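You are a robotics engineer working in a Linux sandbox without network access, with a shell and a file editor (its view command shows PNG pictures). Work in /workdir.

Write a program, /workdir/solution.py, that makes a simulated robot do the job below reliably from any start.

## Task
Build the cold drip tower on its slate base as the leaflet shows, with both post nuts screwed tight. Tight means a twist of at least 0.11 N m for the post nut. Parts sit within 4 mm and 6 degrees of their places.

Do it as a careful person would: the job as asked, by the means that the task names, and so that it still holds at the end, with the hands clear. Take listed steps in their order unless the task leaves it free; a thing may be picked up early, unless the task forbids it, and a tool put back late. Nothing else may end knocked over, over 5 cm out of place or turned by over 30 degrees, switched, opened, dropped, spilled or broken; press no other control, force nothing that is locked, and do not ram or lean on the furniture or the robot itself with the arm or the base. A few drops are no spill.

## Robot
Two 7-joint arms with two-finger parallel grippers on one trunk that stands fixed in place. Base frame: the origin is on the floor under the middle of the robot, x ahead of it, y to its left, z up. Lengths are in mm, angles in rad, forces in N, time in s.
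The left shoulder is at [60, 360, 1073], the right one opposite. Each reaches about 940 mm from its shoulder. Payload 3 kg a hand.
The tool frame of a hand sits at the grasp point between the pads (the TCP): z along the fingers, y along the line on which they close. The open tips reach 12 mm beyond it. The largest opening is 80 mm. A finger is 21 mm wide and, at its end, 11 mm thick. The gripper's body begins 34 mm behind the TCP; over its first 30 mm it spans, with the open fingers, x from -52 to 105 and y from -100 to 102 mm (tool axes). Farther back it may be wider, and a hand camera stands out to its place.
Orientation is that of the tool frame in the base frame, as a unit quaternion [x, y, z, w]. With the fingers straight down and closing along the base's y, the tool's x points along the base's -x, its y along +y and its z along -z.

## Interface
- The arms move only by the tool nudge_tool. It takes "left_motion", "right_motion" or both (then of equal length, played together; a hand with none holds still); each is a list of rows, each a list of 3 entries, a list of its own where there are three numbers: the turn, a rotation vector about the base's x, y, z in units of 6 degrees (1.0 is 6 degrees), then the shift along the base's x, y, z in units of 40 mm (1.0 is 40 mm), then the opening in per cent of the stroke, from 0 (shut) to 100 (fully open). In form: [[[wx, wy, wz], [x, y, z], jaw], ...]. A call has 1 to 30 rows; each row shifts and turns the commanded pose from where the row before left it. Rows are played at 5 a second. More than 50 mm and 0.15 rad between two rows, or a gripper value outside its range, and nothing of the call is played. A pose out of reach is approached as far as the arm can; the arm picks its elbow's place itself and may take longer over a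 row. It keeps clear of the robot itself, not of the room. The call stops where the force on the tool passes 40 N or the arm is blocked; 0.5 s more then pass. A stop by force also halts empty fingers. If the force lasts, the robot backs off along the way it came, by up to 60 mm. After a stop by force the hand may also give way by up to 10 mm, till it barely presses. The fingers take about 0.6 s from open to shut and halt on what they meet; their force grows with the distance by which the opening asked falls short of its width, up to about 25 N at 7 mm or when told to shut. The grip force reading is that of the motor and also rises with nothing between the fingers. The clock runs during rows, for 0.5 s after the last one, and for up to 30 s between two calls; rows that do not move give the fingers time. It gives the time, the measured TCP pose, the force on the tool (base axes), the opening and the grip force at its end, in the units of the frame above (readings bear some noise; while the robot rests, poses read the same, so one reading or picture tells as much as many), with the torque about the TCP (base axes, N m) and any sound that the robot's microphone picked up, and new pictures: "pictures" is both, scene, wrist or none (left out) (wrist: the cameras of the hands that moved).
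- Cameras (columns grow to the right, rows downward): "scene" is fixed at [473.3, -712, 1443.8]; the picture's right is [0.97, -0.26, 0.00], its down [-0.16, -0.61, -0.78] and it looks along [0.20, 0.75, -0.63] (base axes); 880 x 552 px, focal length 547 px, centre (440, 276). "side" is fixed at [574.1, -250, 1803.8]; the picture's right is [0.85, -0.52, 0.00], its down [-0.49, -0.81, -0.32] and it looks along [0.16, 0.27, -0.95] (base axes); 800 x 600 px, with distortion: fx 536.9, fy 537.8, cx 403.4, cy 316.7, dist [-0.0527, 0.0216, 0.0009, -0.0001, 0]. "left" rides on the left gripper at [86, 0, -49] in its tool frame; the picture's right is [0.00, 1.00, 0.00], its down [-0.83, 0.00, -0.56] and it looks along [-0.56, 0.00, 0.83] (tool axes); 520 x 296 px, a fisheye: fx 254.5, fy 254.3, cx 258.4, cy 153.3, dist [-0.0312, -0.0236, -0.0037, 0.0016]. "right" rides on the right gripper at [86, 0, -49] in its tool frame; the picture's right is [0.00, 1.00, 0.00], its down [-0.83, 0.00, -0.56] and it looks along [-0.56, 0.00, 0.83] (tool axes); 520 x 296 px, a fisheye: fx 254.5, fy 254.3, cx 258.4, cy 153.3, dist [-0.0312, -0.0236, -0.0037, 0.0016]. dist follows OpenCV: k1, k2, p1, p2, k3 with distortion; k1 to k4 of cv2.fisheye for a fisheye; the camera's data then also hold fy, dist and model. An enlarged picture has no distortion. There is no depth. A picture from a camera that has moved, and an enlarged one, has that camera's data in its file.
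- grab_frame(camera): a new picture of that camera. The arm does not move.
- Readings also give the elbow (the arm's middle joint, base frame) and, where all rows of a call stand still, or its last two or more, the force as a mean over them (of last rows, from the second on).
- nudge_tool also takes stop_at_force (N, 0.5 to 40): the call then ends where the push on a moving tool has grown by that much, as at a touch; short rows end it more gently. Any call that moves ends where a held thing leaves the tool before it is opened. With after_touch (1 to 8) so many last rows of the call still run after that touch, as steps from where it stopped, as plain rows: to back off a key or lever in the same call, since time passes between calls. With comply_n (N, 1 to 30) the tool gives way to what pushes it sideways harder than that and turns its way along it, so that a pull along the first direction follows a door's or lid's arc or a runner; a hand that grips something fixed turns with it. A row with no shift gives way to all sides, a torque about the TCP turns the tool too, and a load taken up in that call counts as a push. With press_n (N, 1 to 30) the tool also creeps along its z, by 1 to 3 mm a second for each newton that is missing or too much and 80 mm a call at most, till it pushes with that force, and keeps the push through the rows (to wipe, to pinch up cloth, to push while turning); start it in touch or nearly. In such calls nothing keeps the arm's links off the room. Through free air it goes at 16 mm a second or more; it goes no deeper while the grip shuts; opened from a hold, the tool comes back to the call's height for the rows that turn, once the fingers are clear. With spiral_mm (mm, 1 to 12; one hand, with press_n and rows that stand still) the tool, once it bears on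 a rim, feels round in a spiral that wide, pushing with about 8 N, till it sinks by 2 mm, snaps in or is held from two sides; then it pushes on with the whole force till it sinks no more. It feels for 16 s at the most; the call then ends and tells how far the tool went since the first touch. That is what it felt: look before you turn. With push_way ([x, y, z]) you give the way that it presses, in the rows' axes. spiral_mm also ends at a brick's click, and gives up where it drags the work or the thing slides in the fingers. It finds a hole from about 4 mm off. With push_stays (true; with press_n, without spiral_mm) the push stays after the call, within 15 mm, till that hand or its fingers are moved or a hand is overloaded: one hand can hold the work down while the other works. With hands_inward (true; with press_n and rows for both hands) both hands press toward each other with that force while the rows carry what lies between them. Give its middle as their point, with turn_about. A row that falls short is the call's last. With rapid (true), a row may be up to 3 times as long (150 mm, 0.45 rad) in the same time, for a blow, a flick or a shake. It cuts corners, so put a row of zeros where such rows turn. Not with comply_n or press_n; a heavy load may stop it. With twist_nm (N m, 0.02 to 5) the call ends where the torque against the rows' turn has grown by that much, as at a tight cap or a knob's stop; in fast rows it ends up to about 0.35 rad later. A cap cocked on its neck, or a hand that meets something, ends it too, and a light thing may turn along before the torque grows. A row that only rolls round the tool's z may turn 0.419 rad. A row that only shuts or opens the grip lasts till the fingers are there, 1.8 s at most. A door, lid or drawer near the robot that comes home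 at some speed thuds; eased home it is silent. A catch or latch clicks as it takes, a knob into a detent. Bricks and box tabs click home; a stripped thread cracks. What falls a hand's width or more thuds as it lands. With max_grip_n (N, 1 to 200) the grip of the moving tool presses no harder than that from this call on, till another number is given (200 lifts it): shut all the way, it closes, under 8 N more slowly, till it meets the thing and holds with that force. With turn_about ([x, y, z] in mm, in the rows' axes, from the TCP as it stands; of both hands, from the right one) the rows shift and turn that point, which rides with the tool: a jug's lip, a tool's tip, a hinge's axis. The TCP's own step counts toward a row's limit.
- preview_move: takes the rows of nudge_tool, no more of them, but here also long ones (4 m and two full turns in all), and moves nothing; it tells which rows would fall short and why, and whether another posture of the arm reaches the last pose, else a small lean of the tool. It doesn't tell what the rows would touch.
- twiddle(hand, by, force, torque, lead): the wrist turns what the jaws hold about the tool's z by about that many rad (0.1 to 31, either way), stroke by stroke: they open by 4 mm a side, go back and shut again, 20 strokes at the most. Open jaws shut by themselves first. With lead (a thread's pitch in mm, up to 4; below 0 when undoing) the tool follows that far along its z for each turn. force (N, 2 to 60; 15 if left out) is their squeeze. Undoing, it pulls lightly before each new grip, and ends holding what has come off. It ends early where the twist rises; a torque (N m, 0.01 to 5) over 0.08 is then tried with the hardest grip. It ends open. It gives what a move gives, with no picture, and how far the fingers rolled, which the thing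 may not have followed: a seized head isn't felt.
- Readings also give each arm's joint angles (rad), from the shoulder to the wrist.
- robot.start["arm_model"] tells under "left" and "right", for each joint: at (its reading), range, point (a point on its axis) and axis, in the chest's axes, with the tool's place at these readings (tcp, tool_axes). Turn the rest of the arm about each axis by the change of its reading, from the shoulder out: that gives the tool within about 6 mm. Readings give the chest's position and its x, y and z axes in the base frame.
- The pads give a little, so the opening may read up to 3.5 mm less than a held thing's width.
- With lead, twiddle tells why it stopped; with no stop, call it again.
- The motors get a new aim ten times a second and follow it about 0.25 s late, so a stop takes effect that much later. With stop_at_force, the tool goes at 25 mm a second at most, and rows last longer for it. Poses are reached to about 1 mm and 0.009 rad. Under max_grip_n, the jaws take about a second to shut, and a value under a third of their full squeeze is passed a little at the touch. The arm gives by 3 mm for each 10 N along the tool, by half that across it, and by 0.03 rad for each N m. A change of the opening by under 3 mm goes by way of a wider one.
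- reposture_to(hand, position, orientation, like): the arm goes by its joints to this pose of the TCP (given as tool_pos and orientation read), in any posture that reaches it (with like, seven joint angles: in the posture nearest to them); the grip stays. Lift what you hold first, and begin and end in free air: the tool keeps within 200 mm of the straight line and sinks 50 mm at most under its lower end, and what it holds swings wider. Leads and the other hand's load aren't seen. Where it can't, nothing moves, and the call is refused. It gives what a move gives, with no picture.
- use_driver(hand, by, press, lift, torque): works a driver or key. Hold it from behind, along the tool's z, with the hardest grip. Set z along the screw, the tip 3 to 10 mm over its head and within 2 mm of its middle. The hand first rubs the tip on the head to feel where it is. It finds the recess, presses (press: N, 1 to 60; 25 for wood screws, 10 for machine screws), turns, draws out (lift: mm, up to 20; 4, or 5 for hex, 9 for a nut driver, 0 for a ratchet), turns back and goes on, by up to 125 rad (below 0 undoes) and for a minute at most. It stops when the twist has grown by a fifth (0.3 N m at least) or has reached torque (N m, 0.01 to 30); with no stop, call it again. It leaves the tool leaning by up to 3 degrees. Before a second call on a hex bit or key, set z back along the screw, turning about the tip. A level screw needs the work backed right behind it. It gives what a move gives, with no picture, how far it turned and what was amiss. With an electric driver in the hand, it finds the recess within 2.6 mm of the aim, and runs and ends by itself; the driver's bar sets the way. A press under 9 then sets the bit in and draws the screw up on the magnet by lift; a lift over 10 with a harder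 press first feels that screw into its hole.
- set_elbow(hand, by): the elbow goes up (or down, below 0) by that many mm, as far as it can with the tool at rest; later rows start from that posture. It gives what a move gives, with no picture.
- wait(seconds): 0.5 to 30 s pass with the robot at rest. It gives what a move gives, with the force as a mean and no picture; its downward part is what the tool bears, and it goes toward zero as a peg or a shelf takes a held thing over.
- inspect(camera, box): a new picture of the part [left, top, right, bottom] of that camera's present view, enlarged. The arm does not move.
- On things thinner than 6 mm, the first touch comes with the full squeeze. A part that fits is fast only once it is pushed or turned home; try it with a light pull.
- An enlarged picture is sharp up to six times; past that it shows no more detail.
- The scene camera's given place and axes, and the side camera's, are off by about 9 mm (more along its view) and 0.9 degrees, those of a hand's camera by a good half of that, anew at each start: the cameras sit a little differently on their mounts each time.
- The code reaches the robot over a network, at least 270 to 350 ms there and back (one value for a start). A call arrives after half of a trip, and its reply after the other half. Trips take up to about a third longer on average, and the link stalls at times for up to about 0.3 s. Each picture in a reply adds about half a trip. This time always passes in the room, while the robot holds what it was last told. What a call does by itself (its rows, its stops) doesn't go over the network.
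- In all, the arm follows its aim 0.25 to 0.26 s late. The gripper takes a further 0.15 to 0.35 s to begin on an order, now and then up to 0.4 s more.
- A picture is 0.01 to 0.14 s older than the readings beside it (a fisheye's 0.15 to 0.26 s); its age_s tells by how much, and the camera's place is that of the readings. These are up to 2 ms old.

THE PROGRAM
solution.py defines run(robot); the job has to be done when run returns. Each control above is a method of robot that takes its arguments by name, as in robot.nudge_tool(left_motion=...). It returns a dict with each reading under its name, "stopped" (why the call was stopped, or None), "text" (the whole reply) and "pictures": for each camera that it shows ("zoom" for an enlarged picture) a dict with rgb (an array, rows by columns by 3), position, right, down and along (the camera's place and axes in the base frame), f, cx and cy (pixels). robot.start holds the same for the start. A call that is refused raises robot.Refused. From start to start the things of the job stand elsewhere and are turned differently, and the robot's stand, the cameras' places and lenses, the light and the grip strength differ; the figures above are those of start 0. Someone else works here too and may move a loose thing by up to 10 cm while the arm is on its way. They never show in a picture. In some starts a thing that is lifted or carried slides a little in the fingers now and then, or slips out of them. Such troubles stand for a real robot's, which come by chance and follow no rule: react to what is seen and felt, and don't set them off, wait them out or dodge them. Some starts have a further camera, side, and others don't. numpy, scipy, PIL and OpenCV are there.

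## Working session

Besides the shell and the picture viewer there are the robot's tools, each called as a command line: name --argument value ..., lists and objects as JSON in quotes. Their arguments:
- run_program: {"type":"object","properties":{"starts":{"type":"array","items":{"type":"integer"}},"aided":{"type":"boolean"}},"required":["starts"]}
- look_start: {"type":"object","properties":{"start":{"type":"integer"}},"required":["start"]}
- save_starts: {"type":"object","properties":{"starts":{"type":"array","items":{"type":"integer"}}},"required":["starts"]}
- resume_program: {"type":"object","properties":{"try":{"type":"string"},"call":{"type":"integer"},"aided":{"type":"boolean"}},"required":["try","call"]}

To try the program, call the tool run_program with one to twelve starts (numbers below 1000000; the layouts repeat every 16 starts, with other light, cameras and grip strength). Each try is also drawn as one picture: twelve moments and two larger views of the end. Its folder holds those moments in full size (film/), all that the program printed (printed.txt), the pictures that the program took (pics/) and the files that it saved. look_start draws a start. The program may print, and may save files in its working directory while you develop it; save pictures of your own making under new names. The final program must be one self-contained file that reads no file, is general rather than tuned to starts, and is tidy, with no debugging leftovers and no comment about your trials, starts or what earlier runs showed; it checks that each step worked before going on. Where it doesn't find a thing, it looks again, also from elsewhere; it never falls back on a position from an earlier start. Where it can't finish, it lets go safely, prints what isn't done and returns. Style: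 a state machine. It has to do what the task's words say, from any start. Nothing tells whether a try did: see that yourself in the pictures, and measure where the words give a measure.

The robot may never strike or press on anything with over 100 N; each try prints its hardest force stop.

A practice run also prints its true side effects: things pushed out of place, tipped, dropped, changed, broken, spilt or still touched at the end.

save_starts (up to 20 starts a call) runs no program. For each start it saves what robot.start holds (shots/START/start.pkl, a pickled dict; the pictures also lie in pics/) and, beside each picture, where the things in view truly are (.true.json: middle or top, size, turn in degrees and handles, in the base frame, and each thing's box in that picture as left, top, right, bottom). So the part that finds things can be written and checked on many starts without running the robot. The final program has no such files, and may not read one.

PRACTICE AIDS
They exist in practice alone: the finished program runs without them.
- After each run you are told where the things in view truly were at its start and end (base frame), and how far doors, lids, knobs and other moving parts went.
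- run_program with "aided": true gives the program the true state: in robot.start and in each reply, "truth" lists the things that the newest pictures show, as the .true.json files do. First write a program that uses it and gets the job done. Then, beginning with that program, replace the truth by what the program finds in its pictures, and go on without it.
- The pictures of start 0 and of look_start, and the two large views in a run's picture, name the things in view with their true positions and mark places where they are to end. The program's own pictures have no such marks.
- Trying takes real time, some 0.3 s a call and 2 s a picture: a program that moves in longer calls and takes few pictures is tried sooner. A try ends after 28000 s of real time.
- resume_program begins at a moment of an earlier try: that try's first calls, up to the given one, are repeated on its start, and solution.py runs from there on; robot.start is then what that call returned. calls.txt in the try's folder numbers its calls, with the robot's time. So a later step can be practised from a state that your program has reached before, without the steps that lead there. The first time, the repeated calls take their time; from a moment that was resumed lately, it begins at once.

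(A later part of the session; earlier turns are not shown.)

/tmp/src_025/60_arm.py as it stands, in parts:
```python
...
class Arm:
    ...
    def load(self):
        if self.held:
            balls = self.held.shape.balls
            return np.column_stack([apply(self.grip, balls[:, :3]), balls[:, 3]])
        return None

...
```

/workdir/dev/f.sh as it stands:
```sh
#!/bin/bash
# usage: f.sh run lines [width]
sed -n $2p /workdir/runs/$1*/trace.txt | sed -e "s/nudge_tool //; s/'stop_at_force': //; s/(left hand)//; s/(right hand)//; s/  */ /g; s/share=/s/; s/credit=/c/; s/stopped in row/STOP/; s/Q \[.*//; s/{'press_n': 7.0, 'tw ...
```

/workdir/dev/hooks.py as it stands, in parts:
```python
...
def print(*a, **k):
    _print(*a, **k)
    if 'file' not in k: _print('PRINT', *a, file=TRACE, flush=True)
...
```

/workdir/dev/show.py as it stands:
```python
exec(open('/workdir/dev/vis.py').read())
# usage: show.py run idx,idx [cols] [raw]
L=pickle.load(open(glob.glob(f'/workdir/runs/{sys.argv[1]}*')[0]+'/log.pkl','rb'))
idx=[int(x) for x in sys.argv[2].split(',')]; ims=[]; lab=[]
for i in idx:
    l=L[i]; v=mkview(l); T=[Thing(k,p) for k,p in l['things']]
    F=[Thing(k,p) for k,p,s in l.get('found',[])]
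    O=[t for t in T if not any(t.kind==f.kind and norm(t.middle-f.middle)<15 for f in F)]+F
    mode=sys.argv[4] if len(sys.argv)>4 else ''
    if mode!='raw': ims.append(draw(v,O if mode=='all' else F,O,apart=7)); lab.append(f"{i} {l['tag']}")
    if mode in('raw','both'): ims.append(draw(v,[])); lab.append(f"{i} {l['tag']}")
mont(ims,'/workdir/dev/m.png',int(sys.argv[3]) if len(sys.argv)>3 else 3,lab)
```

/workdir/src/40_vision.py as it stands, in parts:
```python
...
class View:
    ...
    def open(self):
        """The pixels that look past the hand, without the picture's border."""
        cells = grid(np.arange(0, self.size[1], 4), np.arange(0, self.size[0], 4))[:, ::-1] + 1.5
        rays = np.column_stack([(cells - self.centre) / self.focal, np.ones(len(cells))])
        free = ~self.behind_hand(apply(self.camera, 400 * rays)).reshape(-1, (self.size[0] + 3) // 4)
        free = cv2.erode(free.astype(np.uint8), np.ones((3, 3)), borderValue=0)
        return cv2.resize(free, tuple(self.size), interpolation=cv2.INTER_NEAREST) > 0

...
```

```bash
cd /workdir; dev/f.sh 026_start53 505,664 170 | grep -v "^ *search" | grep -v "^ #[0-9]* {} p=.*gap=[0-9.]* *$" | head -130
```

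```text
 v139 nut s0.77 c0.73 d=[-0.1 1.5 -0.9] at=[ 664.9 -113.1 1033.4] lean=[ 0.2 -0.2]
 v139 nut s0.74 c0.69 d=[-0. 0.8 0. ] at=[ 665. -113.8 1034.3] lean=[0. 0.]
choose nut #534 t=1399.3 cpu=212
approach tank #534 t=1399.3 cpu=212 right cost=6 step=13 from=[ 741.4 -248.7 793.3] tilt=-22
 v140 tank s0.21 c0.04 d=[-3.9 -2.1 0. ] at=[ 737.5 -250.8 748.3] lean=[-0. 0.]
PRINT approach: the tank is not where it was
recover tank #536 t=1405.9 cpu=213
 TRUTH []
withdraw tank #537 t=1405.9 cpu=213
 #539 {15} p=[748.1, -286.4, 922.1] F=[-0.2, 0.3, 0.0] M=[0.01, 0.01, -0.02] gap=77.7 
recheck tank #539 t=1411.2 cpu=213
 v141 tank s0.15 c0.03 d=[-3.2 -1.7 2. ] at=[ 738.2 -250.4 750.3] lean=[-3.7 0.2]
 examine tank [ 741.4 -248.7 793.3] v142 -> [ 735.3 -250.3 795.2] 4 0.15 0.03
seek tank #543 t=1419.3 cpu=214
 examine tank [ 629.6 -327.2 793.3] v146 -> [ 631.2 -327.3 797.9] 2 0.16 0.14
choose #551 t=1440.4 cpu=227
approach tank #551 t=1440.4 cpu=232 right cost=21 step=13 from=[ 627.3 -331.9 777. ] tilt=-40
 v147 tank s0.58 c0.54 d=[-0.4 0. 0.7] at=[ 590.5 -358.4 777.5] lean=[46.4 33.6]
 #555 {6} p=[662.5, -310.7, 789.4] F=[0.5, 0.7, 0.6] M=[0.02, -0.02, -0.01] gap=77.7 
grasp tank #555 t=1467.6 cpu=232
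 v148 tank s0.50 c0.43 d=[ 0.2 -0.5 0.6] at=[ 590.7 -358.8 778. ] lean=[46.3 33.7]
 #557 {6} p=[658.3, -312.6, 784.3] F=[0.1, -0.9, 0.1] M=[-0.04, -0.01, 0.02] gap=77.7 
lift tank #558 t=1472.2 cpu=233
 #559 {15} p=[658.2, -312.5, 829.0] F=[0.3, -1.0, -0.9] M=[-0.01, -0.02, 0.0] gap=57.6 
 v149 tank s0.48 c0.38 d=[ 0.5 -0.2 -0.1] at=[ 590.9 -358.9 822.8] lean=[46.3 33.7]
 v149 tank s0.45 c0.36 d=[-2.7 1.5 -5.4] at=[ 587.7 -357.1 817.5] lean=[46.5 33.4]
carry tank #560 t=1474.9 cpu=233
align tank #562 t=1486.7 cpu=234
 v150 tank s0.52 c0.44 d=[ 0.4 -0. 0.1] at=[ 666. -39.3 1060.8] lean=[-0.3 0.1]
 v150 tank s0.51 c0.42 d=[-0.9 0.1 -0.1] at=[ 664.7 -39.2 1060.6] lean=[0.9 0.1]
 v150 shelf s0.30 c0.12 d=[-1.4 0. 0. ] at=[ 663.2 -40.1 1024.3] lean=[0. 0.]
 #564 {5} p=[657.5, -38.7, 1127.0] F=[0.8, 0.6, -0.7] M=[0.0, 0.01, 0.03] gap=57.6 
 v151 tank s0.54 c0.43 d=[-0.3 -0. -0.1] at=[ 664.4 -39.3 1046.3] lean=[ 0.4 -0. ]
 v151 tank s0.55 c0.44 d=[-0.3 -0. -0.1] at=[ 664.4 -39.4 1046.3] lean=[ 0.4 -0. ]
 v151 shelf s0.21 c0.08 d=[-1.1 0.1 0. ] at=[ 663.5 -40. 1024.3] lean=[0. 0.]
 #567 {5} p=[657.6, -39.9, 1117.8] F=[-0.2, 0.3, -1.8] M=[0.01, 0.02, -0.01] gap=57.6 
enter tank #567 t=1494.4 cpu=236 short=22.73 tool=[ -6.2 0.1 -51.9]
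 #568 {3.5} p=[657.4, -38.8, 1108.7] F=[0.1, 0.3, -0.3] M=[0.01, 0.04, -0.03] gap=57.6 
insert tank #568 t=1496.7 cpu=236 short=13.63 tool=[ -6.1 0.1 -51.9]
 #569 {3.5} p=[657.4, -38.9, 1099.1] F=[0.8, 0.3, 0.0] M=[0.04, 0.0, -0.01] gap=57.6 STOP 9 : FORCE
 v152 tank s0.53 c0.42 d=[-0. 0. -0.] at=[ 665.1 -39.6 1018.5] lean=[-0.1 0.1]
 v152 tank s0.52 c0.42 d=[ 0. 0. -0.] at=[ 665.2 -39.6 1018.5] lean=[-0.2 0.1]
 v152 shelf s0.16 c0.05 d=[1.4 0.2 0. ] at=[ 666. -39.9 1024.3] lean=[0. 0.]
 #571 {5} p=[657.4, -39.0, 1099.1] F=[-0.3, -0.6, -1.2] M=[-0.01, -0.05, -0.02] gap=57.6 
 #572 {11} p=[657.8, -39.4, 1097.5] F=[1.2, 0.5, 9.1] M=[-0.01, -0.24, -0.01] gap=57.6 
release tank #572 t=1504.3 cpu=237 short=2.55 tool=[ -5.6 0.3 -52.7]
verify tank #574 t=1509.1 cpu=237
 TRUTH []
 v153 tank s0.29 c0.05 d=[ 1. 1.1 -4. ] at=[ 665.5 -38.9 1010.3] lean=[0.1 0.1]
PRINT verify: the tank is not seen in its place
recover tank #576 t=1509.1 cpu=237
 TRUTH []
withdraw tank #577 t=1509.1 cpu=237
 #579 {15} p=[579.3, -31.5, 1153.4] F=[1.3, -0.3, 0.4] M=[-0.01, -0.01, -0.03] gap=78.3 
recheck tank #579 t=1514.7 cpu=237
 v154 tank s0.19 c0.05 d=[ 5.2 -5.1 0.2] at=[ 669.7 -45.1 1014.5] lean=[1.3 1.7]
 examine tank [ 664.5 -40. 1059.3] v155 -> [ 670.7 -43.7 1059.5] 2 0.19 0.05
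seek tank #583 t=1524.1 cpu=239
 examine tank [802.9 -38.7 788. ] v159 -> [807. -36.9 788.3] 40 0.15 0.12
choose #593 t=1567.4 cpu=260
survey #593 t=1567.4 cpu=260
 examine tank [820. -50.5 787.1] v173 -> [819.8 -50.5 786.2] 45 0.81 0.77
choose #623 t=1692.6 cpu=301
approach tank #623 t=1692.6 cpu=311 right cost=19 step=13 from=[819.8 -50.5 786.2] tilt=-64
 v174 tank s0.87 c0.78 d=[-0. 0.3 0. ] at=[850.2 -40.5 754.4] lean=[-38.6 -12.4]
 #627 {6} p=[799.6, -81.5, 820.6] F=[-0.4, 0.5, -0.1] M=[-0.13, 0.05, 0.01] gap=78.3 STOP 9 : FORCE
PRINT approach: the hand met something over the tank
recover tank #627 t=1712.8 cpu=311
 TRUTH [('er tank', [821, -51, 786], -134, 45)]
withdraw tank #628 t=1712.8 cpu=311
 #630 {15} p=[800.9, -117.0, 837.8] F=[-0.5, -0.7, -0.9] M=[0.03, -0.01, -0.03] gap=78.3 
recheck tank #630 t=1717.0 cpu=311
 v175 tank s0.82 c0.77 d=[-0. -0.4 0.3] at=[850.2 -40.9 754.8] lean=[-38.6 -12.3]
 examine tank [819.9 -50.2 786.3] v176 -> [819.8 -50.5 786.6] 45 0.82 0.77
choose tank #634 t=1724.8 cpu=313
approach tank #634 t=1724.8 cpu=325 right cost=30 step=13 from=[819.8 -50.5 786.6] tilt=-59
 v177 tank s0.88 c0.83 d=[-0.1 0.3 -0.4] at=[850. -40.5 754.4] lean=[-38.6 -12.4]
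 #638 {6} p=[801.1, -68.7, 814.7] F=[-0.5, 1.2, 1.7] M=[-0.09, -0.01, 0.02] gap=78.3 STOP 12 : FORCE
PRINT approach: the hand met something over the tank
recover tank #638 t=1748.6 cpu=326
 TRUTH [('er tank', [821, -51, 786], -134, 45)]
withdraw tank #639 t=1748.6 cpu=326
 #641 {15} p=[805.7, -103.5, 834.5] F=[0.7, 0.2, 0.0] M=[-0.02, 0.0, 0.02] gap=78.3 
recheck tank #641 t=1752.7 cpu=326
 v178 tank s0.81 c0.76 d=[ 0.1 -0.2 0.5] at=[850.1 -40.7 754.8] lean=[-38.6 -12.3]
 examine tank [819.7 -50.2 786.2] v179 -> [819.8 -50.4 786.6] 45 0.81 0.76
choose tank #645 t=1760.2 cpu=327
approach tank #645 t=1760.2 cpu=339 right cost=42 step=13 from=[819.8 -50.4 786.6] tilt=-64
 v180 tank s0.87 c0.81 d=[ 0.1 0.2 -0.5] at=[850.3 -40.5 754.4] lean=[-38.6 -12.4]
 #649 {6} p=[800.9, -84.6, 820.5] F=[-0.6, -0.6, 0.9] M=[-0.13, 0.05, -0.03] gap=78.3 STOP 9 : FORCE
PRINT approach: the hand met something over the tank
recover tank #649 t=1782.3 cpu=339
 TRUTH [('er tank', [820, -51, 786], -134, 45)]
withdraw tank #650 t=1782.3 cpu=339
 #652 {15} p=[802.4, -120.7, 838.1] F=[0.0, -0.1, -0.3] M=[0.01, 0.0, 0.0] gap=78.3 
recheck tank #652 t=1786.4 cpu=339
 v181 tank s0.80 c0.75 d=[-0.1 0.3 -0.4] at=[850.2 -40.3 754. ] lean=[-38.8 -12.3]
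 examine tank [820. -50.2 786.2] v182 -> [819.8 -49.9 785.6] 45 0.8 0.75
choose tank #656 t=1794.0 cpu=341
approach tank #656 t=1794.0 cpu=352 right cost=52 step=13 from=[819.8 -49.9 785.6] tilt=-59
 v183 tank s0.89 c0.84 d=[-0.4 -0.3 0.4] at=[849.8 -40.5 754.4] lean=[-38.6 -12.4]
 #660 {6} p=[803.2, -73.7, 814.7] F=[1.1, -1.9, 3.5] M=[-0.32, 0.02, 0.12] gap=78.3 
grasp tank #660 t=1816.8 cpu=353
 v184 tank s0.90 c0.76 d=[ 0.4 -0.1 -0. ] at=[850.2 -40.6 754.4] lean=[-38.6 -12.3]
 #662 {6} p=[803.3, -72.6, 814.2] F=[0.1, -0.1, 0.6] M=[-0.06, 0.01, 0.0] gap=78.3 STOP 2 : FORCE
PRINT grasp: the hand met something at the tank
recover tank #662 t=1819.0 cpu=353
 TRUTH [('er tank', [820, -51, 786], -134, 45)]
withdraw tank #663 t=1819.0 cpu=353
 #665 {15} p=[807.4, -107.8, 834.2] F=[-0.4, 0.0, 0.4] M=[0.02, 0.01, 0.0] gap=78.3 
recheck tank #665 t=1823.4 cpu=353
 v185 tank s0.83 c0.78 d=[-0.3 -0.1 0.3] at=[849.9 -40.7 754.6] lean=[-38.6 -12.3]
 examine tank [819.9 -50.3 786.2] v186 -> [819.6 -50.4 786.4] 45 0.83 0.78
choose tank #669 t=1830.9 cpu=354
approach tank #669 t=1830.9 cpu=364 right cost=63 step=13 from=[819.6 -50.4 786.4] tilt=-60
 v187 tank s0.87 c0.81 d=[ 0.2 0.2 -0.3] at=[850.2 -40.5 754.4] lean=[-38.6 -12.3]
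 #673 {6} p=[799.7, -73.6, 816.2] F=[-1.5, -0.3, 1.5] M=[-0.14, 0.07, -0.02] gap=78.3 STOP 11 : FORCE
PRINT approach: the hand met something over the tank
recover tank #673 t=1851.6 cpu=364
 TRUTH [('er tank', [820, -51, 786], -134, 45)]
withdraw tank #674 t=1851.6 cpu=364
 #676 {15} p=[804.0, -108.5, 835.8] F=[0.1, -0.6, -0.7] M=[0.05, 0.0, -0.01] gap=78.3 
recheck tank #676 t=1855.9 cpu=364
 v188 tank s0.83 c0.77 d=[-0.3 -0.2 0.1] at=[849.9 -40.6 754.4] lean=[-38.6 -12.3]
 examine tank [819.9 -50.2 786.2] v189 -> [819.6 -50.3 786.2] 45 0.83 0.77
choose tank #681 t=1863.3 cpu=366
approach tank #681 t=1863.3 cpu=378 right cost=73 step=13 from=[819.6 -50.3 786.2] tilt=-65
 v190 tank s0.90 c0.83 d=[0.2 0.4 0.1] at=[850.1 -40.2 754.5] lean=[-38.6 -12.4]
 #686 {6} p=[802.3, -93.6, 822.0] F=[-1.1, 1.2, 2.6] M=[-0.08, 0.19, -0.08] gap=78.3 STOP 8 : FORCE
PRINT approach: the hand met something over the tank
```

```bash
cd /workdir; grep -n "heard" runs/026_start53/trace.txt | cut -c1-200; dev/f.sh 026_start53 517,528 250; python3 - <<'E'
import pickle
L=pickle.load(open('/workdir/runs/026_start53/log.pkl','rb'))
last=None
for i,l in enumerate(L):
    t=[(x['centre'],x['tilt']) for x in l['truth'] if 'water tank' in x['name']]
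    if t and t!=last: print(i,l['tag'],t); last=t
E
python3 dev/show.py 026_start53 140,143,144,147,149,150 3 both
```

```text
166:    #192 nudge_tool {} p=[891.7, 262.0, 899.9] F=[1.0, 0.0, 0.7] M=[-0.03, 0.02, -0.01] gap=63.1 heard: thud
 examine tank [ 741.4 -248.7 793.3] v142 -> [ 735.3 -250.3 795.2] 4 0.15 0.03
seek tank #543 t=1419.3 cpu=214
 search tank up=True n=4408 v[143, 144] 1s [([630, -327, 793], 0, 0.26), ([655, -312, 793], 0, 0.25), ([638, -303, 793], 0, 0.23)]
 examine tank [ 629.6 -327.2 793.3] v146 -> [ 631.2 -327.3 797.9] 2 0.16 0.14
 search tank up=False n=49 v[145, 146] 9s [([627, -332, 777], 89, 0.56), ([642, -320, 778], 90, 0.37), ([641, -319, 778], 89, 0.32), ([625, -333, 771], 89, 0.25)]
choose #551 t=1440.4 cpu=227
approach tank #551 t=1440.4 cpu=232 right cost=21 step=13 from=[ 627.3 -331.9 777. ] tilt=-40
 v147 tank s0.58 c0.54 d=[-0.4 0. 0.7] at=[ 590.5 -358.4 777.5] lean=[46.4 33.6]
 #555 {6} p=[662.5, -310.7, 789.4] F=[0.5, 0.7, 0.6] M=[0.02, -0.02, -0.01] gap=77.7 
grasp tank #555 t=1467.6 cpu=232
 v148 tank s0.50 c0.43 d=[ 0.2 -0.5 0.6] at=[ 590.7 -358.8 778. ] lean=[46.3 33.7]
 #557 {6} p=[658.3, -312.6, 784.3] F=[0.1, -0.9, 0.1] M=[-0.04, -0.01, 0.02] gap=77.7 
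0 get_ready [([742.0, -249.0, 793.0], 0)]
140 approach tank [([644.0, -320.0, 777.0], 90)]
149 lift tank [([644.0, -320.0, 822.0], 90)]
150 align tank [([666.0, -39.0, 1126.0], 179)]
151 align tank [([665.0, -40.0, 1111.0], 180)]
152 insert tank [([665.0, -40.0, 1083.0], 179)]
153 verify tank [([821.0, -51.0, 786.0], 45)]
176 recheck tank [([820.0, -51.0, 786.0], 45)]
195 lift tank [([820.0, -50.0, 830.0], 45)]
196 align tank [([668.0, -43.0, 1103.0], 0)]
197 align tank [([665.0, -39.0, 1092.0], 0)]
198 enter tank [([664.0, -40.0, 1083.0], 0)]
199 enter tank [([666.0, -41.0, 1082.0], 0)]
200 enter tank [([666.0, -39.0, 1082.0], 0)]
201 enter tank [([667.0, -39.0, 1082.0], 0)]
202 enter tank [([665.0, -40.0, 1082.0], 0)]
203 insert tank [([665.0, -42.0, 1071.0], 0)]
204 verify tank [([665.0, -40.0, 1059.0], 0)]
207 lift lid [([665.0, -39.0, 1059.0], 0)]
```

View /workdir/dev/m.png

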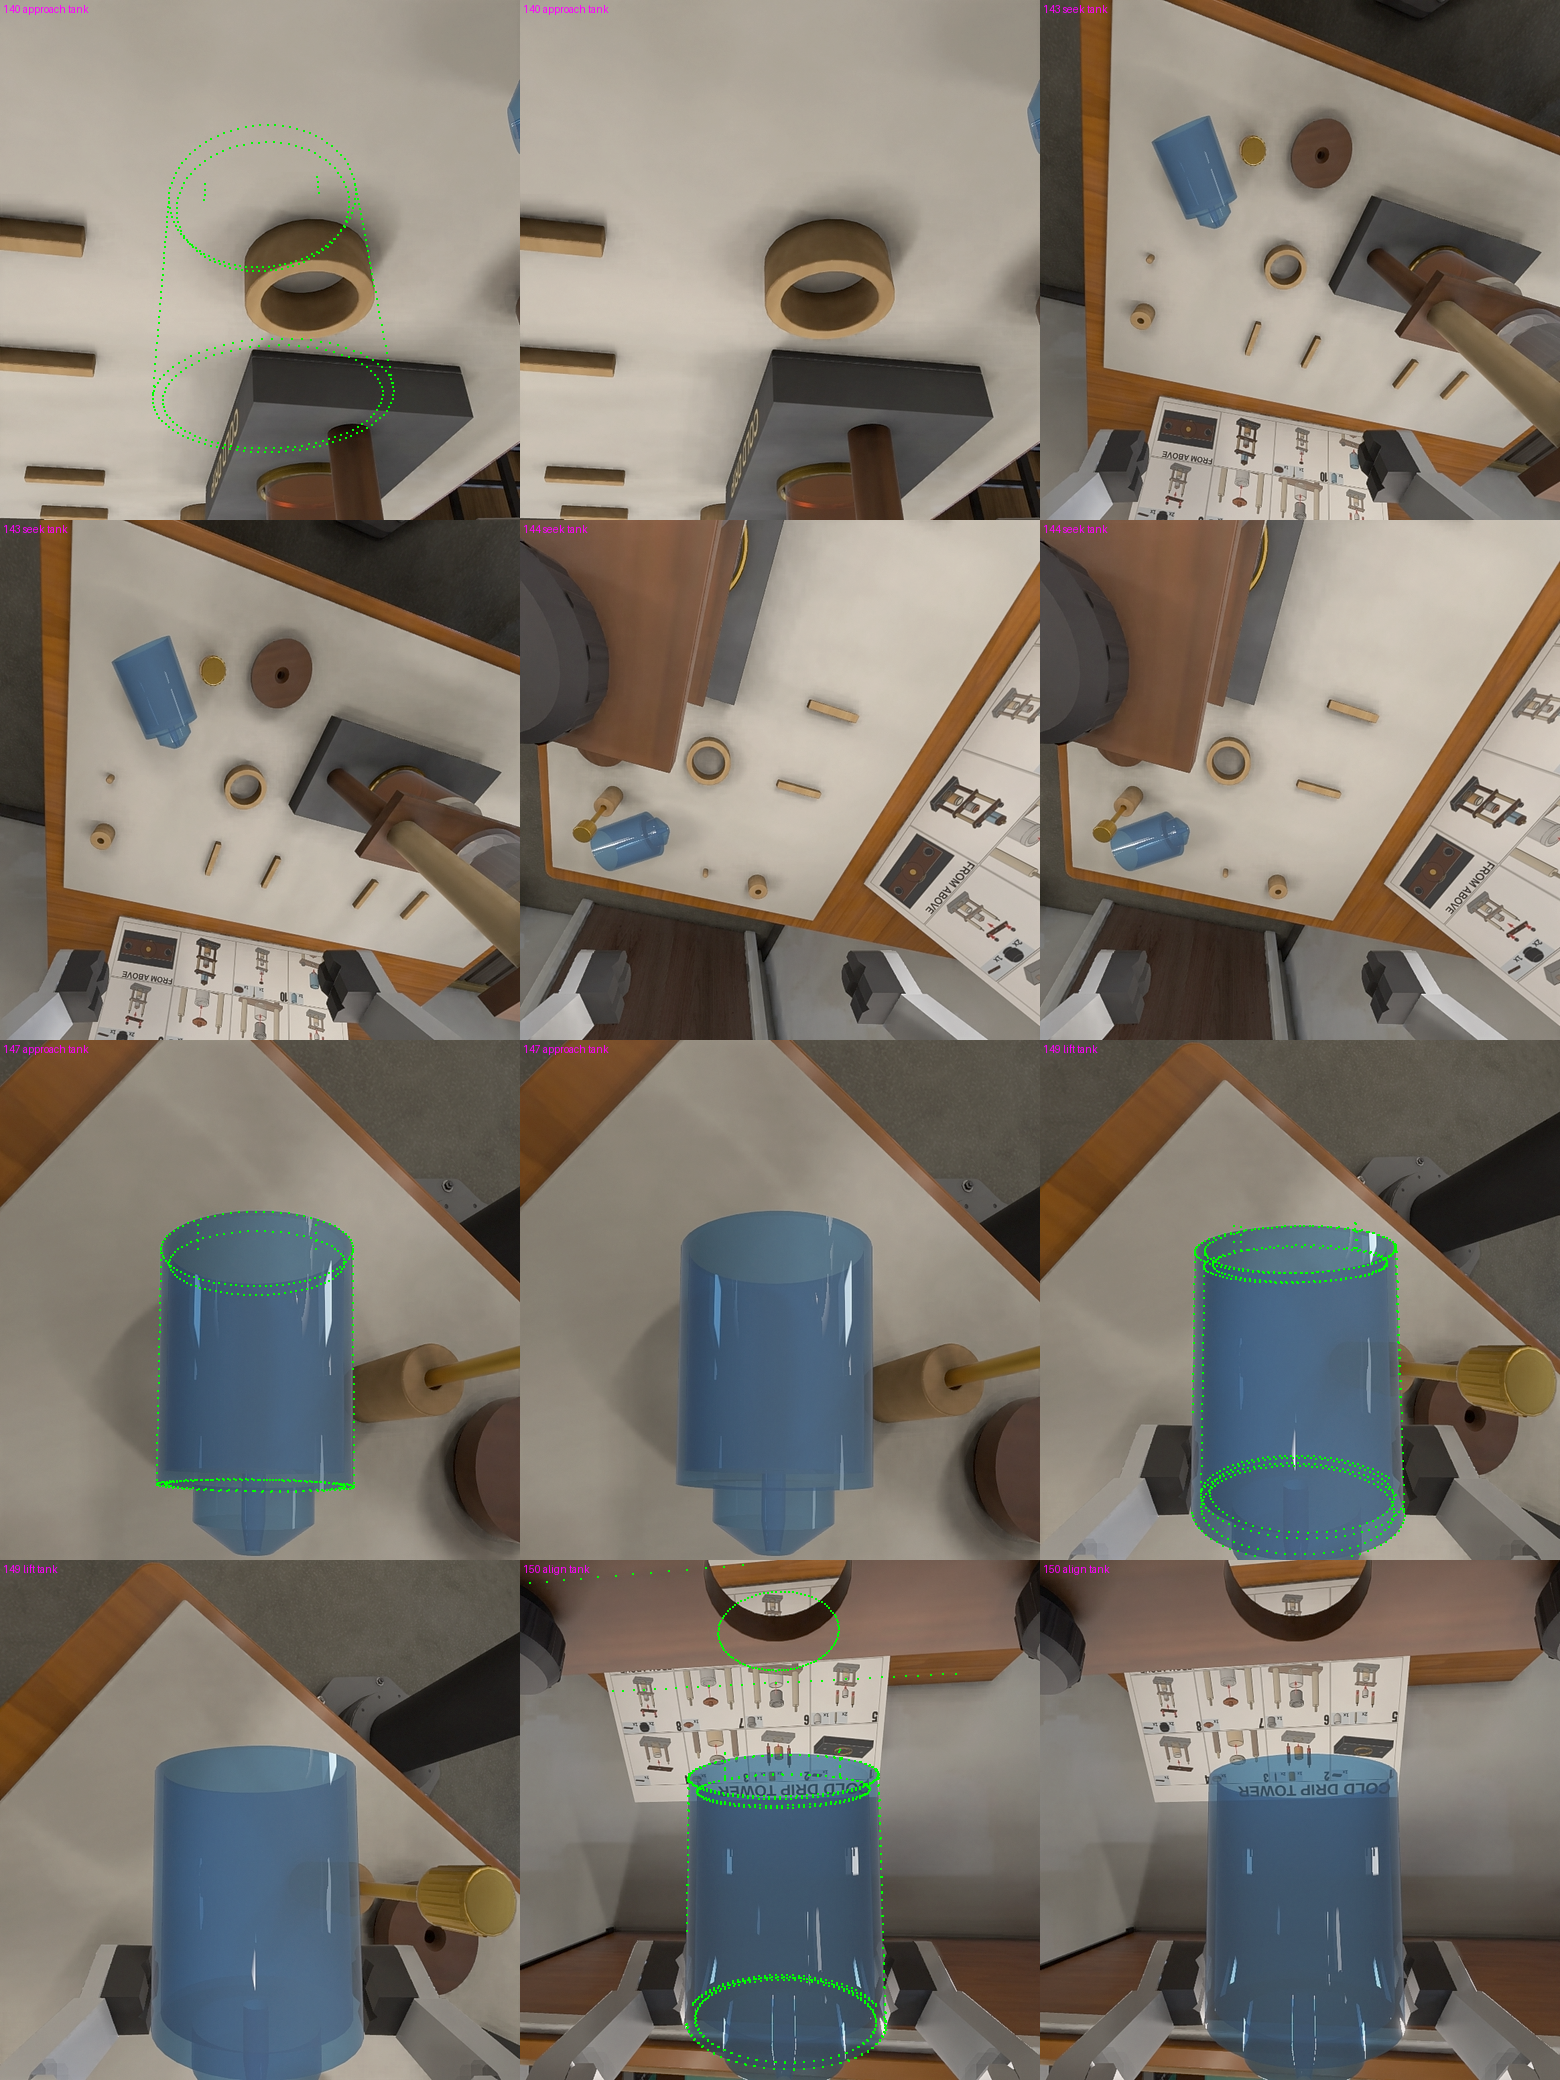

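```bash
cd /workdir; cat src/40_vision.py src/55_search.py
```

```text
# --------------------------------------------------------------------------------------- vision

class View:
    """An enlarged picture of a hand camera, with the pose of the hand that took it."""

    DIRECTIONS = 8

    def __init__(self, picture, mount, tool, gap):
        self.rgb = picture["rgb"]
        self.size = np.array(self.rgb.shape[1::-1])
        self.focal = picture["f"]
        self.centre = np.array([picture["cx"], picture["cy"]]) - 0.5
        self.stated = camera_pose(picture)
        self.mount, self.tool, self.gap = mount, tool, gap
        self.tone = cv2.GaussianBlur(np.sqrt(self.rgb.astype(np.float32) + 6) * 16, (0, 0), 0.9)
        self._responses = {}

    @property
    def camera(self):
        return self.stated @ self.mount

    def project(self, points, camera=None):
        local = apply(inverse(self.camera if camera is None else camera), points)
        return self.focal * local[..., :2] / np.maximum(local[..., 2:], 1.0) + self.centre

    def cells(self, poses, points):
        """The rows and columns that show some points of a thing, for each of many poses of it."""
        lens = np.array([[self.focal, 0, self.centre[0] + 0.5], [0, self.focal, self.centre[1] + 0.5], [0, 0, 1]])
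        maps = (lens @ (inverse(self.camera) @ poses)[:, :3]).swapaxes(0, 1).astype(np.float32, order="C")
        u, v, depth = maps @ np.vstack([points.T, np.ones(len(points))]).astype(np.float32)
        depth = np.maximum(depth, 1)
        return tuple(np.clip(w / depth, 0, size - 1).astype(int) for w, size in zip((v, u), self.size[::-1].tolist()))

    def scale(self, point):
        """Pixels to the mm at a point."""
        return self.focal / max(20.0, (point - spot(self.camera)) @ self.camera[:3, 2])

    def inside(self, pixels, border=3):
        return np.all((pixels > border) & (pixels < self.size - 1 - border), axis=-1)

    def behind_hand(self, points):
        """Whether the hand's own body or fingers hide each of the points."""
        local = apply(inverse(self.tool), np.vstack([points, spot(self.camera)]))
        eye, way = local[-1], local[:-1] - local[-1]
        way = np.where(np.abs(way) < 1e-6, 1e-6, way)
        hidden, g = np.zeros(len(points), bool), self.gap / 2
        boxes = [((-32, -104, -120), (22, 104, -36))]
        for s in (-1, 1):
            boxes += [((-11.5, s * (g - 0.5), -12), (11.5, s * (g + 16), 13.5)),
                      ((-13, s * (g + 5), -40), (13, s * (g + 27), -8))]
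        for a, b in boxes:
            near, far = (np.array(a) - eye) / way, (np.array(b) - eye) / way
            enter, leave = np.minimum(near, far).max(axis=1), np.maximum(near, far).min(axis=1)
            hidden |= (enter < leave) & (enter < 1) & (leave > 0)
        return hidden

    @cached_property
    def open(self):
        """The pixels that look past the hand, without the picture's border."""
        cells = grid(np.arange(0, self.size[1], 4), np.arange(0, self.size[0], 4))[:, ::-1] + 1.5
        rays = np.column_stack([(cells - self.centre) / self.focal, np.ones(len(cells))])
        free = ~self.behind_hand(apply(self.camera, 400 * rays)).reshape(-1, (self.size[0] + 3) // 4)
        free = cv2.erode(free.astype(np.uint8), np.ones((3, 3)), borderValue=0)
        return cv2.resize(free, tuple(self.size), interpolation=cv2.INTER_NEAREST) > 0

    def sample(self, image, pixels):
        flat = pixels.reshape(-1, pixels.shape[-2], 2).astype(np.float32)
        values = cv2.remap(image, flat[..., 0], flat[..., 1], cv2.INTER_LINEAR,
                           borderMode=cv2.BORDER_REPLICATE)
        return values.reshape(pixels.shape[:-1] + image.shape[2:])

    def slopes(self):
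        """The products xx, xy and yy of the slopes of tone."""
        dx = cv2.Sobel(self.tone, cv2.CV_32F, 1, 0, scale=1 / 8)
        dy = cv2.Sobel(self.tone, cv2.CV_32F, 0, 1, scale=1 / 8)
        return [cv2.GaussianBlur(np.mean(a * b, axis=2), (0, 0), 0.8)
                for a, b in ((dx, dx), (dx, dy), (dy, dy))]

    @cached_property
    def faint(self):
        """The least slope of tone that counts as an edge in this picture."""
        xx, _, yy = self.slopes()
        return max(0.35, 2.5 * np.percentile(np.sqrt(xx + yy), 30))

    @cached_property
    def tints(self):
        """For each pixel its lightness, redness and blueness, as logarithms against the pale mat."""
        colour = np.log(cv2.GaussianBlur(self.rgb, (0, 0), 1.5).astype(np.float32) + 4)
        some = colour[::4, ::4].reshape(-1, 3)
        colour -= np.median(some[some.min(axis=1) >= np.percentile(some.min(axis=1), 75)], axis=0)
        return (colour @ np.array([[1 / 3, 1, 0], [1 / 3, -1, -1], [1 / 3, 0, 1]]))[::2, ::2].astype(np.float32)

    def likeness(self, kind, poses, points):
        """How much the colour at some points of a thing is that of its kind, and whether they are shown."""
        rows, columns = self.cells(poses, points)
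        shown = self.open[rows, columns]
        if kind not in TINTS:
            return shown * 1.0, shown
        *tint, lightness_spread = TINTS[kind]
        miss = (self.tints[rows // 2, columns // 2] - tint) / [lightness_spread, 0.11, 0.11]
        return shown / (1 + (dot(miss, miss) / 4) ** 2), shown

    def response(self, slack, facing, rows, columns):
        """How surely an edge that faces a given way lies within slack pixels of each of many pixels."""
        slack = int(round(slack))
        thin = 1 + min(slack // 2, 2)
        if slack not in self._responses:
            xx, xy, yy = self.slopes()
            strength = np.sqrt(np.hypot(xx - yy, 2 * xy))
            angle = 0.5 * np.arctan2(2 * xy, xx - yy)
            crest = strength / (cv2.dilate(strength, np.ones((3, 3))) + 1e-6)
            sure = strength ** 2 / (strength ** 2 + self.faint ** 2) * crest
            disc = cv2.getStructuringElement(cv2.MORPH_ELLIPSE, (2 * slack + 1,) * 2)
            layers = []
            for k in range(self.DIRECTIONS):
                fit = np.maximum(np.cos(2 * (angle - k * np.pi / self.DIRECTIONS)), 0) ** 2
                layer = cv2.dilate(sure * np.minimum(1.3 * fit, 1).astype(np.float32), disc)
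                layer = cv2.GaussianBlur(layer, (0, 0), 0.5 + 0.4 * slack)
                layer = cv2.resize(layer, tuple(-(-self.size // thin)), interpolation=cv2.INTER_AREA)
                layers.append((255 * layer).astype(np.uint8))
            self._responses[slack] = np.stack(layers)
        direction = np.round(facing / np.pi * self.DIRECTIONS).astype(int) % self.DIRECTIONS
        return self._responses[slack][direction, rows // thin, columns // thin] / 255


def camera_pose(picture):
    axes = np.array([picture["right"], picture["down"], picture["along"]], float).T
    return frame(picture["position"], Rotation.from_matrix(axes).as_matrix())


def outline(view, thing, others=(), pixels_apart=4.0, whole=False):
    """The edges of a thing that a view shows: points in its own frame, pixels and their normals.

    With whole, they include those that lie outside the picture or behind the hand.
    """
    eye = spot(view.camera)
    own_eye = apply(inverse(thing.pose), eye[None])[0]
    points, ways = thing.shape.edges(own_eye, pixels_apart / view.scale(thing.middle))
    world = apply(thing.pose, points)
    keep = (world - eye) @ view.camera[:3, 2] > 15
    if not whole:
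        keep &= view.inside(view.project(world))
        keep[keep] = ~view.behind_hand(world[keep])
    if not thing.shape.clear:
        keep[keep] = ~in_the_way(thing.shape, points[keep], own_eye)
    for other in others:
        if other is not thing and not other.shape.clear and keep.any():
            keep[keep] = ~other.hides(world[keep], eye)
    pixels = view.project(world[keep])
    along = unit(view.project(world[keep] + 0.1 * ways[keep] @ thing.pose[:3, :3].T) - pixels)
    return points[keep], pixels, along[:, ::-1] * [1, -1]


def edge_scores(view, thing, poses, slack, others=(), pixels_apart=9.0, whole=False):
    """The summed edge response of a thing at each of some nearby poses, and the points counted."""
    points, _, normals = outline(view, thing, others, pixels_apart, whole)
    rows, columns = view.cells(poses, points)
    shown = view.open[rows, columns] | (not whole)
    values = view.response(slack * view.scale(thing.middle), np.arctan2(normals[:, 1], normals[:, 0]), rows, columns)
    return (values * shown).sum(axis=1), shown.sum(axis=1)


def find_edges(view, pixels, normals, reach):
    """How far along each normal the likeliest edge lies, and how sure it is."""
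    along = steps(reach + 2, 0.5)
    sideways = normals[:, None, ::-1] * [1, -1]
    line = pixels[:, None] + along[:, None] * normals[:, None]
    tone = sum(view.sample(view.tone, line + s * sideways) for s in (-1.2, 0, 1.2)) / 3
    slope = np.sqrt(np.mean((tone[:, 4:] - tone[:, :-4]) ** 2, axis=2)) / 2
    along, mid = along[3:-3], slope[:, 1:-1]
    crest = (mid >= slope[:, :-2]) & (mid > slope[:, 2:])
    worth = crest * np.sqrt(mid) * np.exp(-0.5 * (along / (0.7 * reach)) ** 2)
    rows, best = np.arange(len(pixels)), worth.argmax(axis=1)
    before, top, after = (slope[rows, best + k] for k in range(3))
    between = np.clip(0.25 * (before - after) / np.minimum(before - 2 * top + after, -1e-6), -0.3, 0.3)
    return along[best] + between, crest[rows, best] * top ** 2 / (top ** 2 + view.faint ** 2)


def fit_edges(views, model, spread, reaches, others=()):
    """Adjusts parameters until outlines lie on the pictures' edges.

    model(parameters) gives a thing and a camera pose for each view; spread says how far from zero
    each parameter is expected to be. Returns the parameters and the share of the outline found.
    """
    values, share = np.zeros(len(spread)), 0.0
    for reach in reaches:
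        matches = []
        for k, (view, (thing, camera)) in enumerate(zip(views, model(values))):
            as_seen = Thing(thing.kind, view.camera @ inverse(camera) @ thing.pose)
            points, pixels, normals = outline(view, as_seen, others)
            if len(points) > 8:
                window = max(1.5, reach * view.scale(as_seen.middle))
                offsets, sure = find_edges(view, pixels, normals, window)
                matches.append((k, points, pixels + offsets[:, None] * normals, normals, sure, window))
        if not matches:
            return values, 0.0

        def misses(values):
            state = model(values)
            return [dot(views[k].project(apply(state[k][0].pose, points), state[k][1]) - found, normals)
                    for k, points, found, normals, _, _ in matches]

        for _ in range(3):
            weights = [np.sqrt(m[4] / (1 + (miss / max(0.6, 0.3 * m[5])) ** 2)) / 3
                       for m, miss in zip(matches, misses(values))]

            def cost(values):
                return np.concatenate([w * miss for w, miss in zip(weights, misses(values))]
                                      + [values / spread])

            now = cost(values)
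            slope = np.stack([(cost(values + d) - now) / d.sum() for d in np.diag(spread) * 1e-3], axis=1)
            values = values - np.linalg.lstsq(slope, now, rcond=None)[0]
        hits = np.concatenate([m[4] * (np.abs(miss) < 1.3) for m, miss in zip(matches, misses(values))])
        share = hits.sum() / max(len(hits), 50)
    return values, share


def nudged(pose, pivot, axes, change):
    """A pose after a shift and a turn about a pivot, both given along axes; also for many."""
    rotation = turn(change[..., 3:] @ axes.T)
    position = pivot + change[..., :3] @ axes.T + rotation @ (spot(pose) - pivot)
    return frame(position, rotation @ pose[:3, :3])


def locate(views, thing, search, spread, others=(), pivot=None, axes=np.eye(3), step=1.0):
    """Finds a thing near its pose: first over a grid of changes, then by fitting its edges.

    search and spread give, for three shifts and three turns, how far to look and how far the fit
    may stray. Returns the thing as found and the share of its outline that was seen.
    """
    pivot = thing.middle if pivot is None else pivot
    others = [other for other in others if other is not thing]
    lever = max(thing.shape.radius, thing.shape.height / 1.5)
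    changes = grid(*[steps(reach, step if k < 3 else step / lever) for k, reach in enumerate(search)])
    poses = nudged(thing.pose, pivot, axes, changes)
    scores = sum(edge_scores(view, thing, poses, 0.4 * step, others)[0] for view in views)
    best = np.argmax(scores * (1 - 0.04 * norm(changes / (np.array(search) + 1e-6)) ** 2))
    start, pivot = poses[best], pivot + axes @ changes[best, :3]
    free = np.flatnonzero(spread)

    def model(values):
        change = np.zeros(6)
        change[free] = values
        moved = Thing(thing.kind, nudged(start, pivot, axes, change))
        return [(moved, view.camera) for view in views]

    reaches = np.geomspace(1.2 * step, 0.4, 3 + int(step))
    values, share = fit_edges(views, model, np.array(spread, float)[free], reaches, others)
    return model(values)[0][0], share


def calibrate(views, base):
    """Finds the base's pose and how the cameras of the views truly sit; returns how well that fits."""
    mounts = list({id(view.mount): view.mount for view in views}.values())
    which = [[mount is view.mount for mount in mounts].index(True) for view in views]
    spread = np.array([12, 12, 4, 0.05] + [6, 6, 9, 0.012, 0.012, 0.012, 0.003] * len(mounts))

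    def unpack(values):
        pose = frame(spot(base.pose) + values[:3], turn(values[3] * UP) @ base.pose[:3, :3])
        return pose, [frame(v[:3], turn(v[3:6]) / [1 + v[6], 1 + v[6], 1]) for v in values[4:].reshape(-1, 7)]

    def model(values):
        pose, errors = unpack(values + first)
        return [(Thing("base", pose), view.stated @ errors[k]) for view, k in zip(views, which)]

    marks = grid([-POST_X, 0, POST_X], [-30, 30], [base.shape.height])
    search, loose = [30, 30, 33, 0, 0, 0], [4, 4, 6, 0.02, 0.02, 0.02]
    seen = [view.project(apply(locate([view], base, search, loose, step=3)[0].pose, marks)) for view in views]

    def misses(values):
        return np.concatenate([(view.project(apply(thing.pose, marks), camera) - pixels).ravel() / 3
                               for view, (thing, camera), pixels in zip(views, model(values), seen)]
                              + [values / spread])

    first = np.zeros(len(spread))
    first = least_squares(misses, first, x_scale=spread, loss="soft_l1").x
    values, share = fit_edges(views, model, spread, (2.0, 1.2, 0.8, 0.6))
    base.pose, errors = unpack(values + first)
    for mount, error in zip(mounts, errors):
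        mount[:] = error
    return share


# --------------------------------------------------------------------------------------- search

def resting(kind, rotation, places, level):
    """Poses of a kind, turned so, with its middle over places and its lowest point at a level."""
    shape = SHAPES[kind]
    height = np.broadcast_to(level + shape.depth(rotation[2]), places.shape[:-1])
    middles = np.concatenate([places, height[..., None]], axis=-1)
    return frame(middles - rotation[:, 2] * shape.height / 2, rotation)


def attitudes(kind, upright):
    """Rotations in which a kind stands, or else in which it may lean or lie."""
    shape, lengthwise = SHAPES[kind], turn(90 * DEG * UP)
    if isinstance(shape, Slab):
        return [lengthwise] if upright else list(turn(np.outer(np.arange(0, 180, 4) * DEG, UP)))
    if upright:
        return [lengthwise]
    lever, rotations = max(shape.height / 2, shape.radius / 2), []
    for angle in [20 * DEG] + [angle for angle in shape.leans() if angle > 0.1]:
        count = 1 + int(2 * np.pi * lever * abs(np.sin(angle)) / (3 + lever / 16))
        rotations += [turn(2 * np.pi * k / count * UP) @ turn([0, angle, 0]) for k in range(count)]
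    return rotations


def sightings(views, kind, poses, slack):
    """How much of its outline and colour the views show for a kind at many equally turned poses."""
    sums, shape = np.zeros((4, len(poses))), SHAPES[kind]
    tiles = np.floor((spot(poses) - spot(poses).min(axis=0))[:, :2] / 112) @ [1000, 1]
    for tile in np.unique(tiles):
        some = tiles == tile
        there = Thing(kind, poses[some].mean(axis=0))
        for view in views:
            scale = view.scale(there.middle)
            if view.inside(view.project(there.middle[None]), -56 * scale)[0]:
                apart = scale * np.clip(max(shape.radius, shape.height / 3) / 3.5, 4, 10)
                sums[:2, some] += edge_scores(view, there, poses[some], slack, (), apart, True)
                sums[2:, some] += np.sum(view.likeness(kind, poses[some], shape.marks), axis=2)
    return sums[0] / (sums[1] + 15) * np.sqrt(sums[2] / (sums[3] + 1))


def overlaps(thing, others):
    """Whether a thing would fill the same space as another that it can't stand in."""
    balls = apply(thing.pose, thing.shape.balls[:, :3])
    return any(np.min(other.distance(balls) - thing.shape.balls[:, 3]) < -7 for other in others
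               if STANDS.get(thing.kind) != other.kind and STANDS.get(other.kind) != thing.kind)


def credit(views, thing, share):
    """How well the views bear out a thing of which that share of the outline was found."""
    like, shown = np.sum([view.likeness(thing.kind, thing.pose[None], thing.shape.marks) for view in views],
                         axis=(0, 2, 3))
    return share * np.sqrt(like / (shown + 1))


def promising(views, kind, room, places, others):
    """Those places over which the views show something of a kind's colour that is no known thing."""
    shape = SHAPES[kind]
    points = np.column_stack([places, room.level(places) + min(shape.radius, shape.height / 2)])
    like, shown = np.sum([view.likeness(kind, frame()[None], points) for view in views], axis=(0, 2))
    worth = like / (shown + 0.5) * (room.gaps(points, 0.0, others) > 0.5 * min(shape.radius, shape.height))
    return places[np.argsort(-worth)[:800]]


def search(views, kind, room, places, others, upright=True, count=4):
    """The likeliest things of a kind over some places, best first, each with its credit."""
    if not views:
        return []
    if kind == "needle" and upright:
        stands = [other for other in others if other.kind != STANDS[kind]]
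        return [(Thing(kind, thing.pose), worth)
                for thing, worth in search(views, "needle in its stand", room, places, stands)]
    if not upright and kind in TINTS:
        places = promising(views, kind, room, places, others)
    guesses = []
    for rotation in attitudes(kind, upright):
        poses = resting(kind, rotation, places, room.level(places) + RAISED.get(kind, 0) * upright)
        scores = sightings(views, kind, poses, 2.4 if upright else 3.0)
        for _ in range(25 if upright else 6):
            best = scores.argmax()
            guesses.append((scores[best], Thing(kind, poses[best])))
            scores[norm(places - places[best]) < 22] = 0
    guesses = [thing for score, thing in sorted(guesses, key=lambda guess: -guess[0])
               if score > 0.15 and not overlaps(thing, others)]
    found = []
    for guess in guesses[:count if upright else 3 * count]:
        showing = [view for view in views if view.inside(view.project(guess.middle[None]), 10)[0]]
        swing = 0.03 if upright else 0.2
        spread = [2, 2, 1 if upright else 4, swing, swing, swing]
        if showing:
            thing, share = locate(showing, guess, [3, 3, 0 if upright else 6, 0, 0, 0], spread, others, step=1.5)
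            found.append((thing, credit(showing, thing, share)))
    return sorted(found, key=lambda pair: -pair[1])
```

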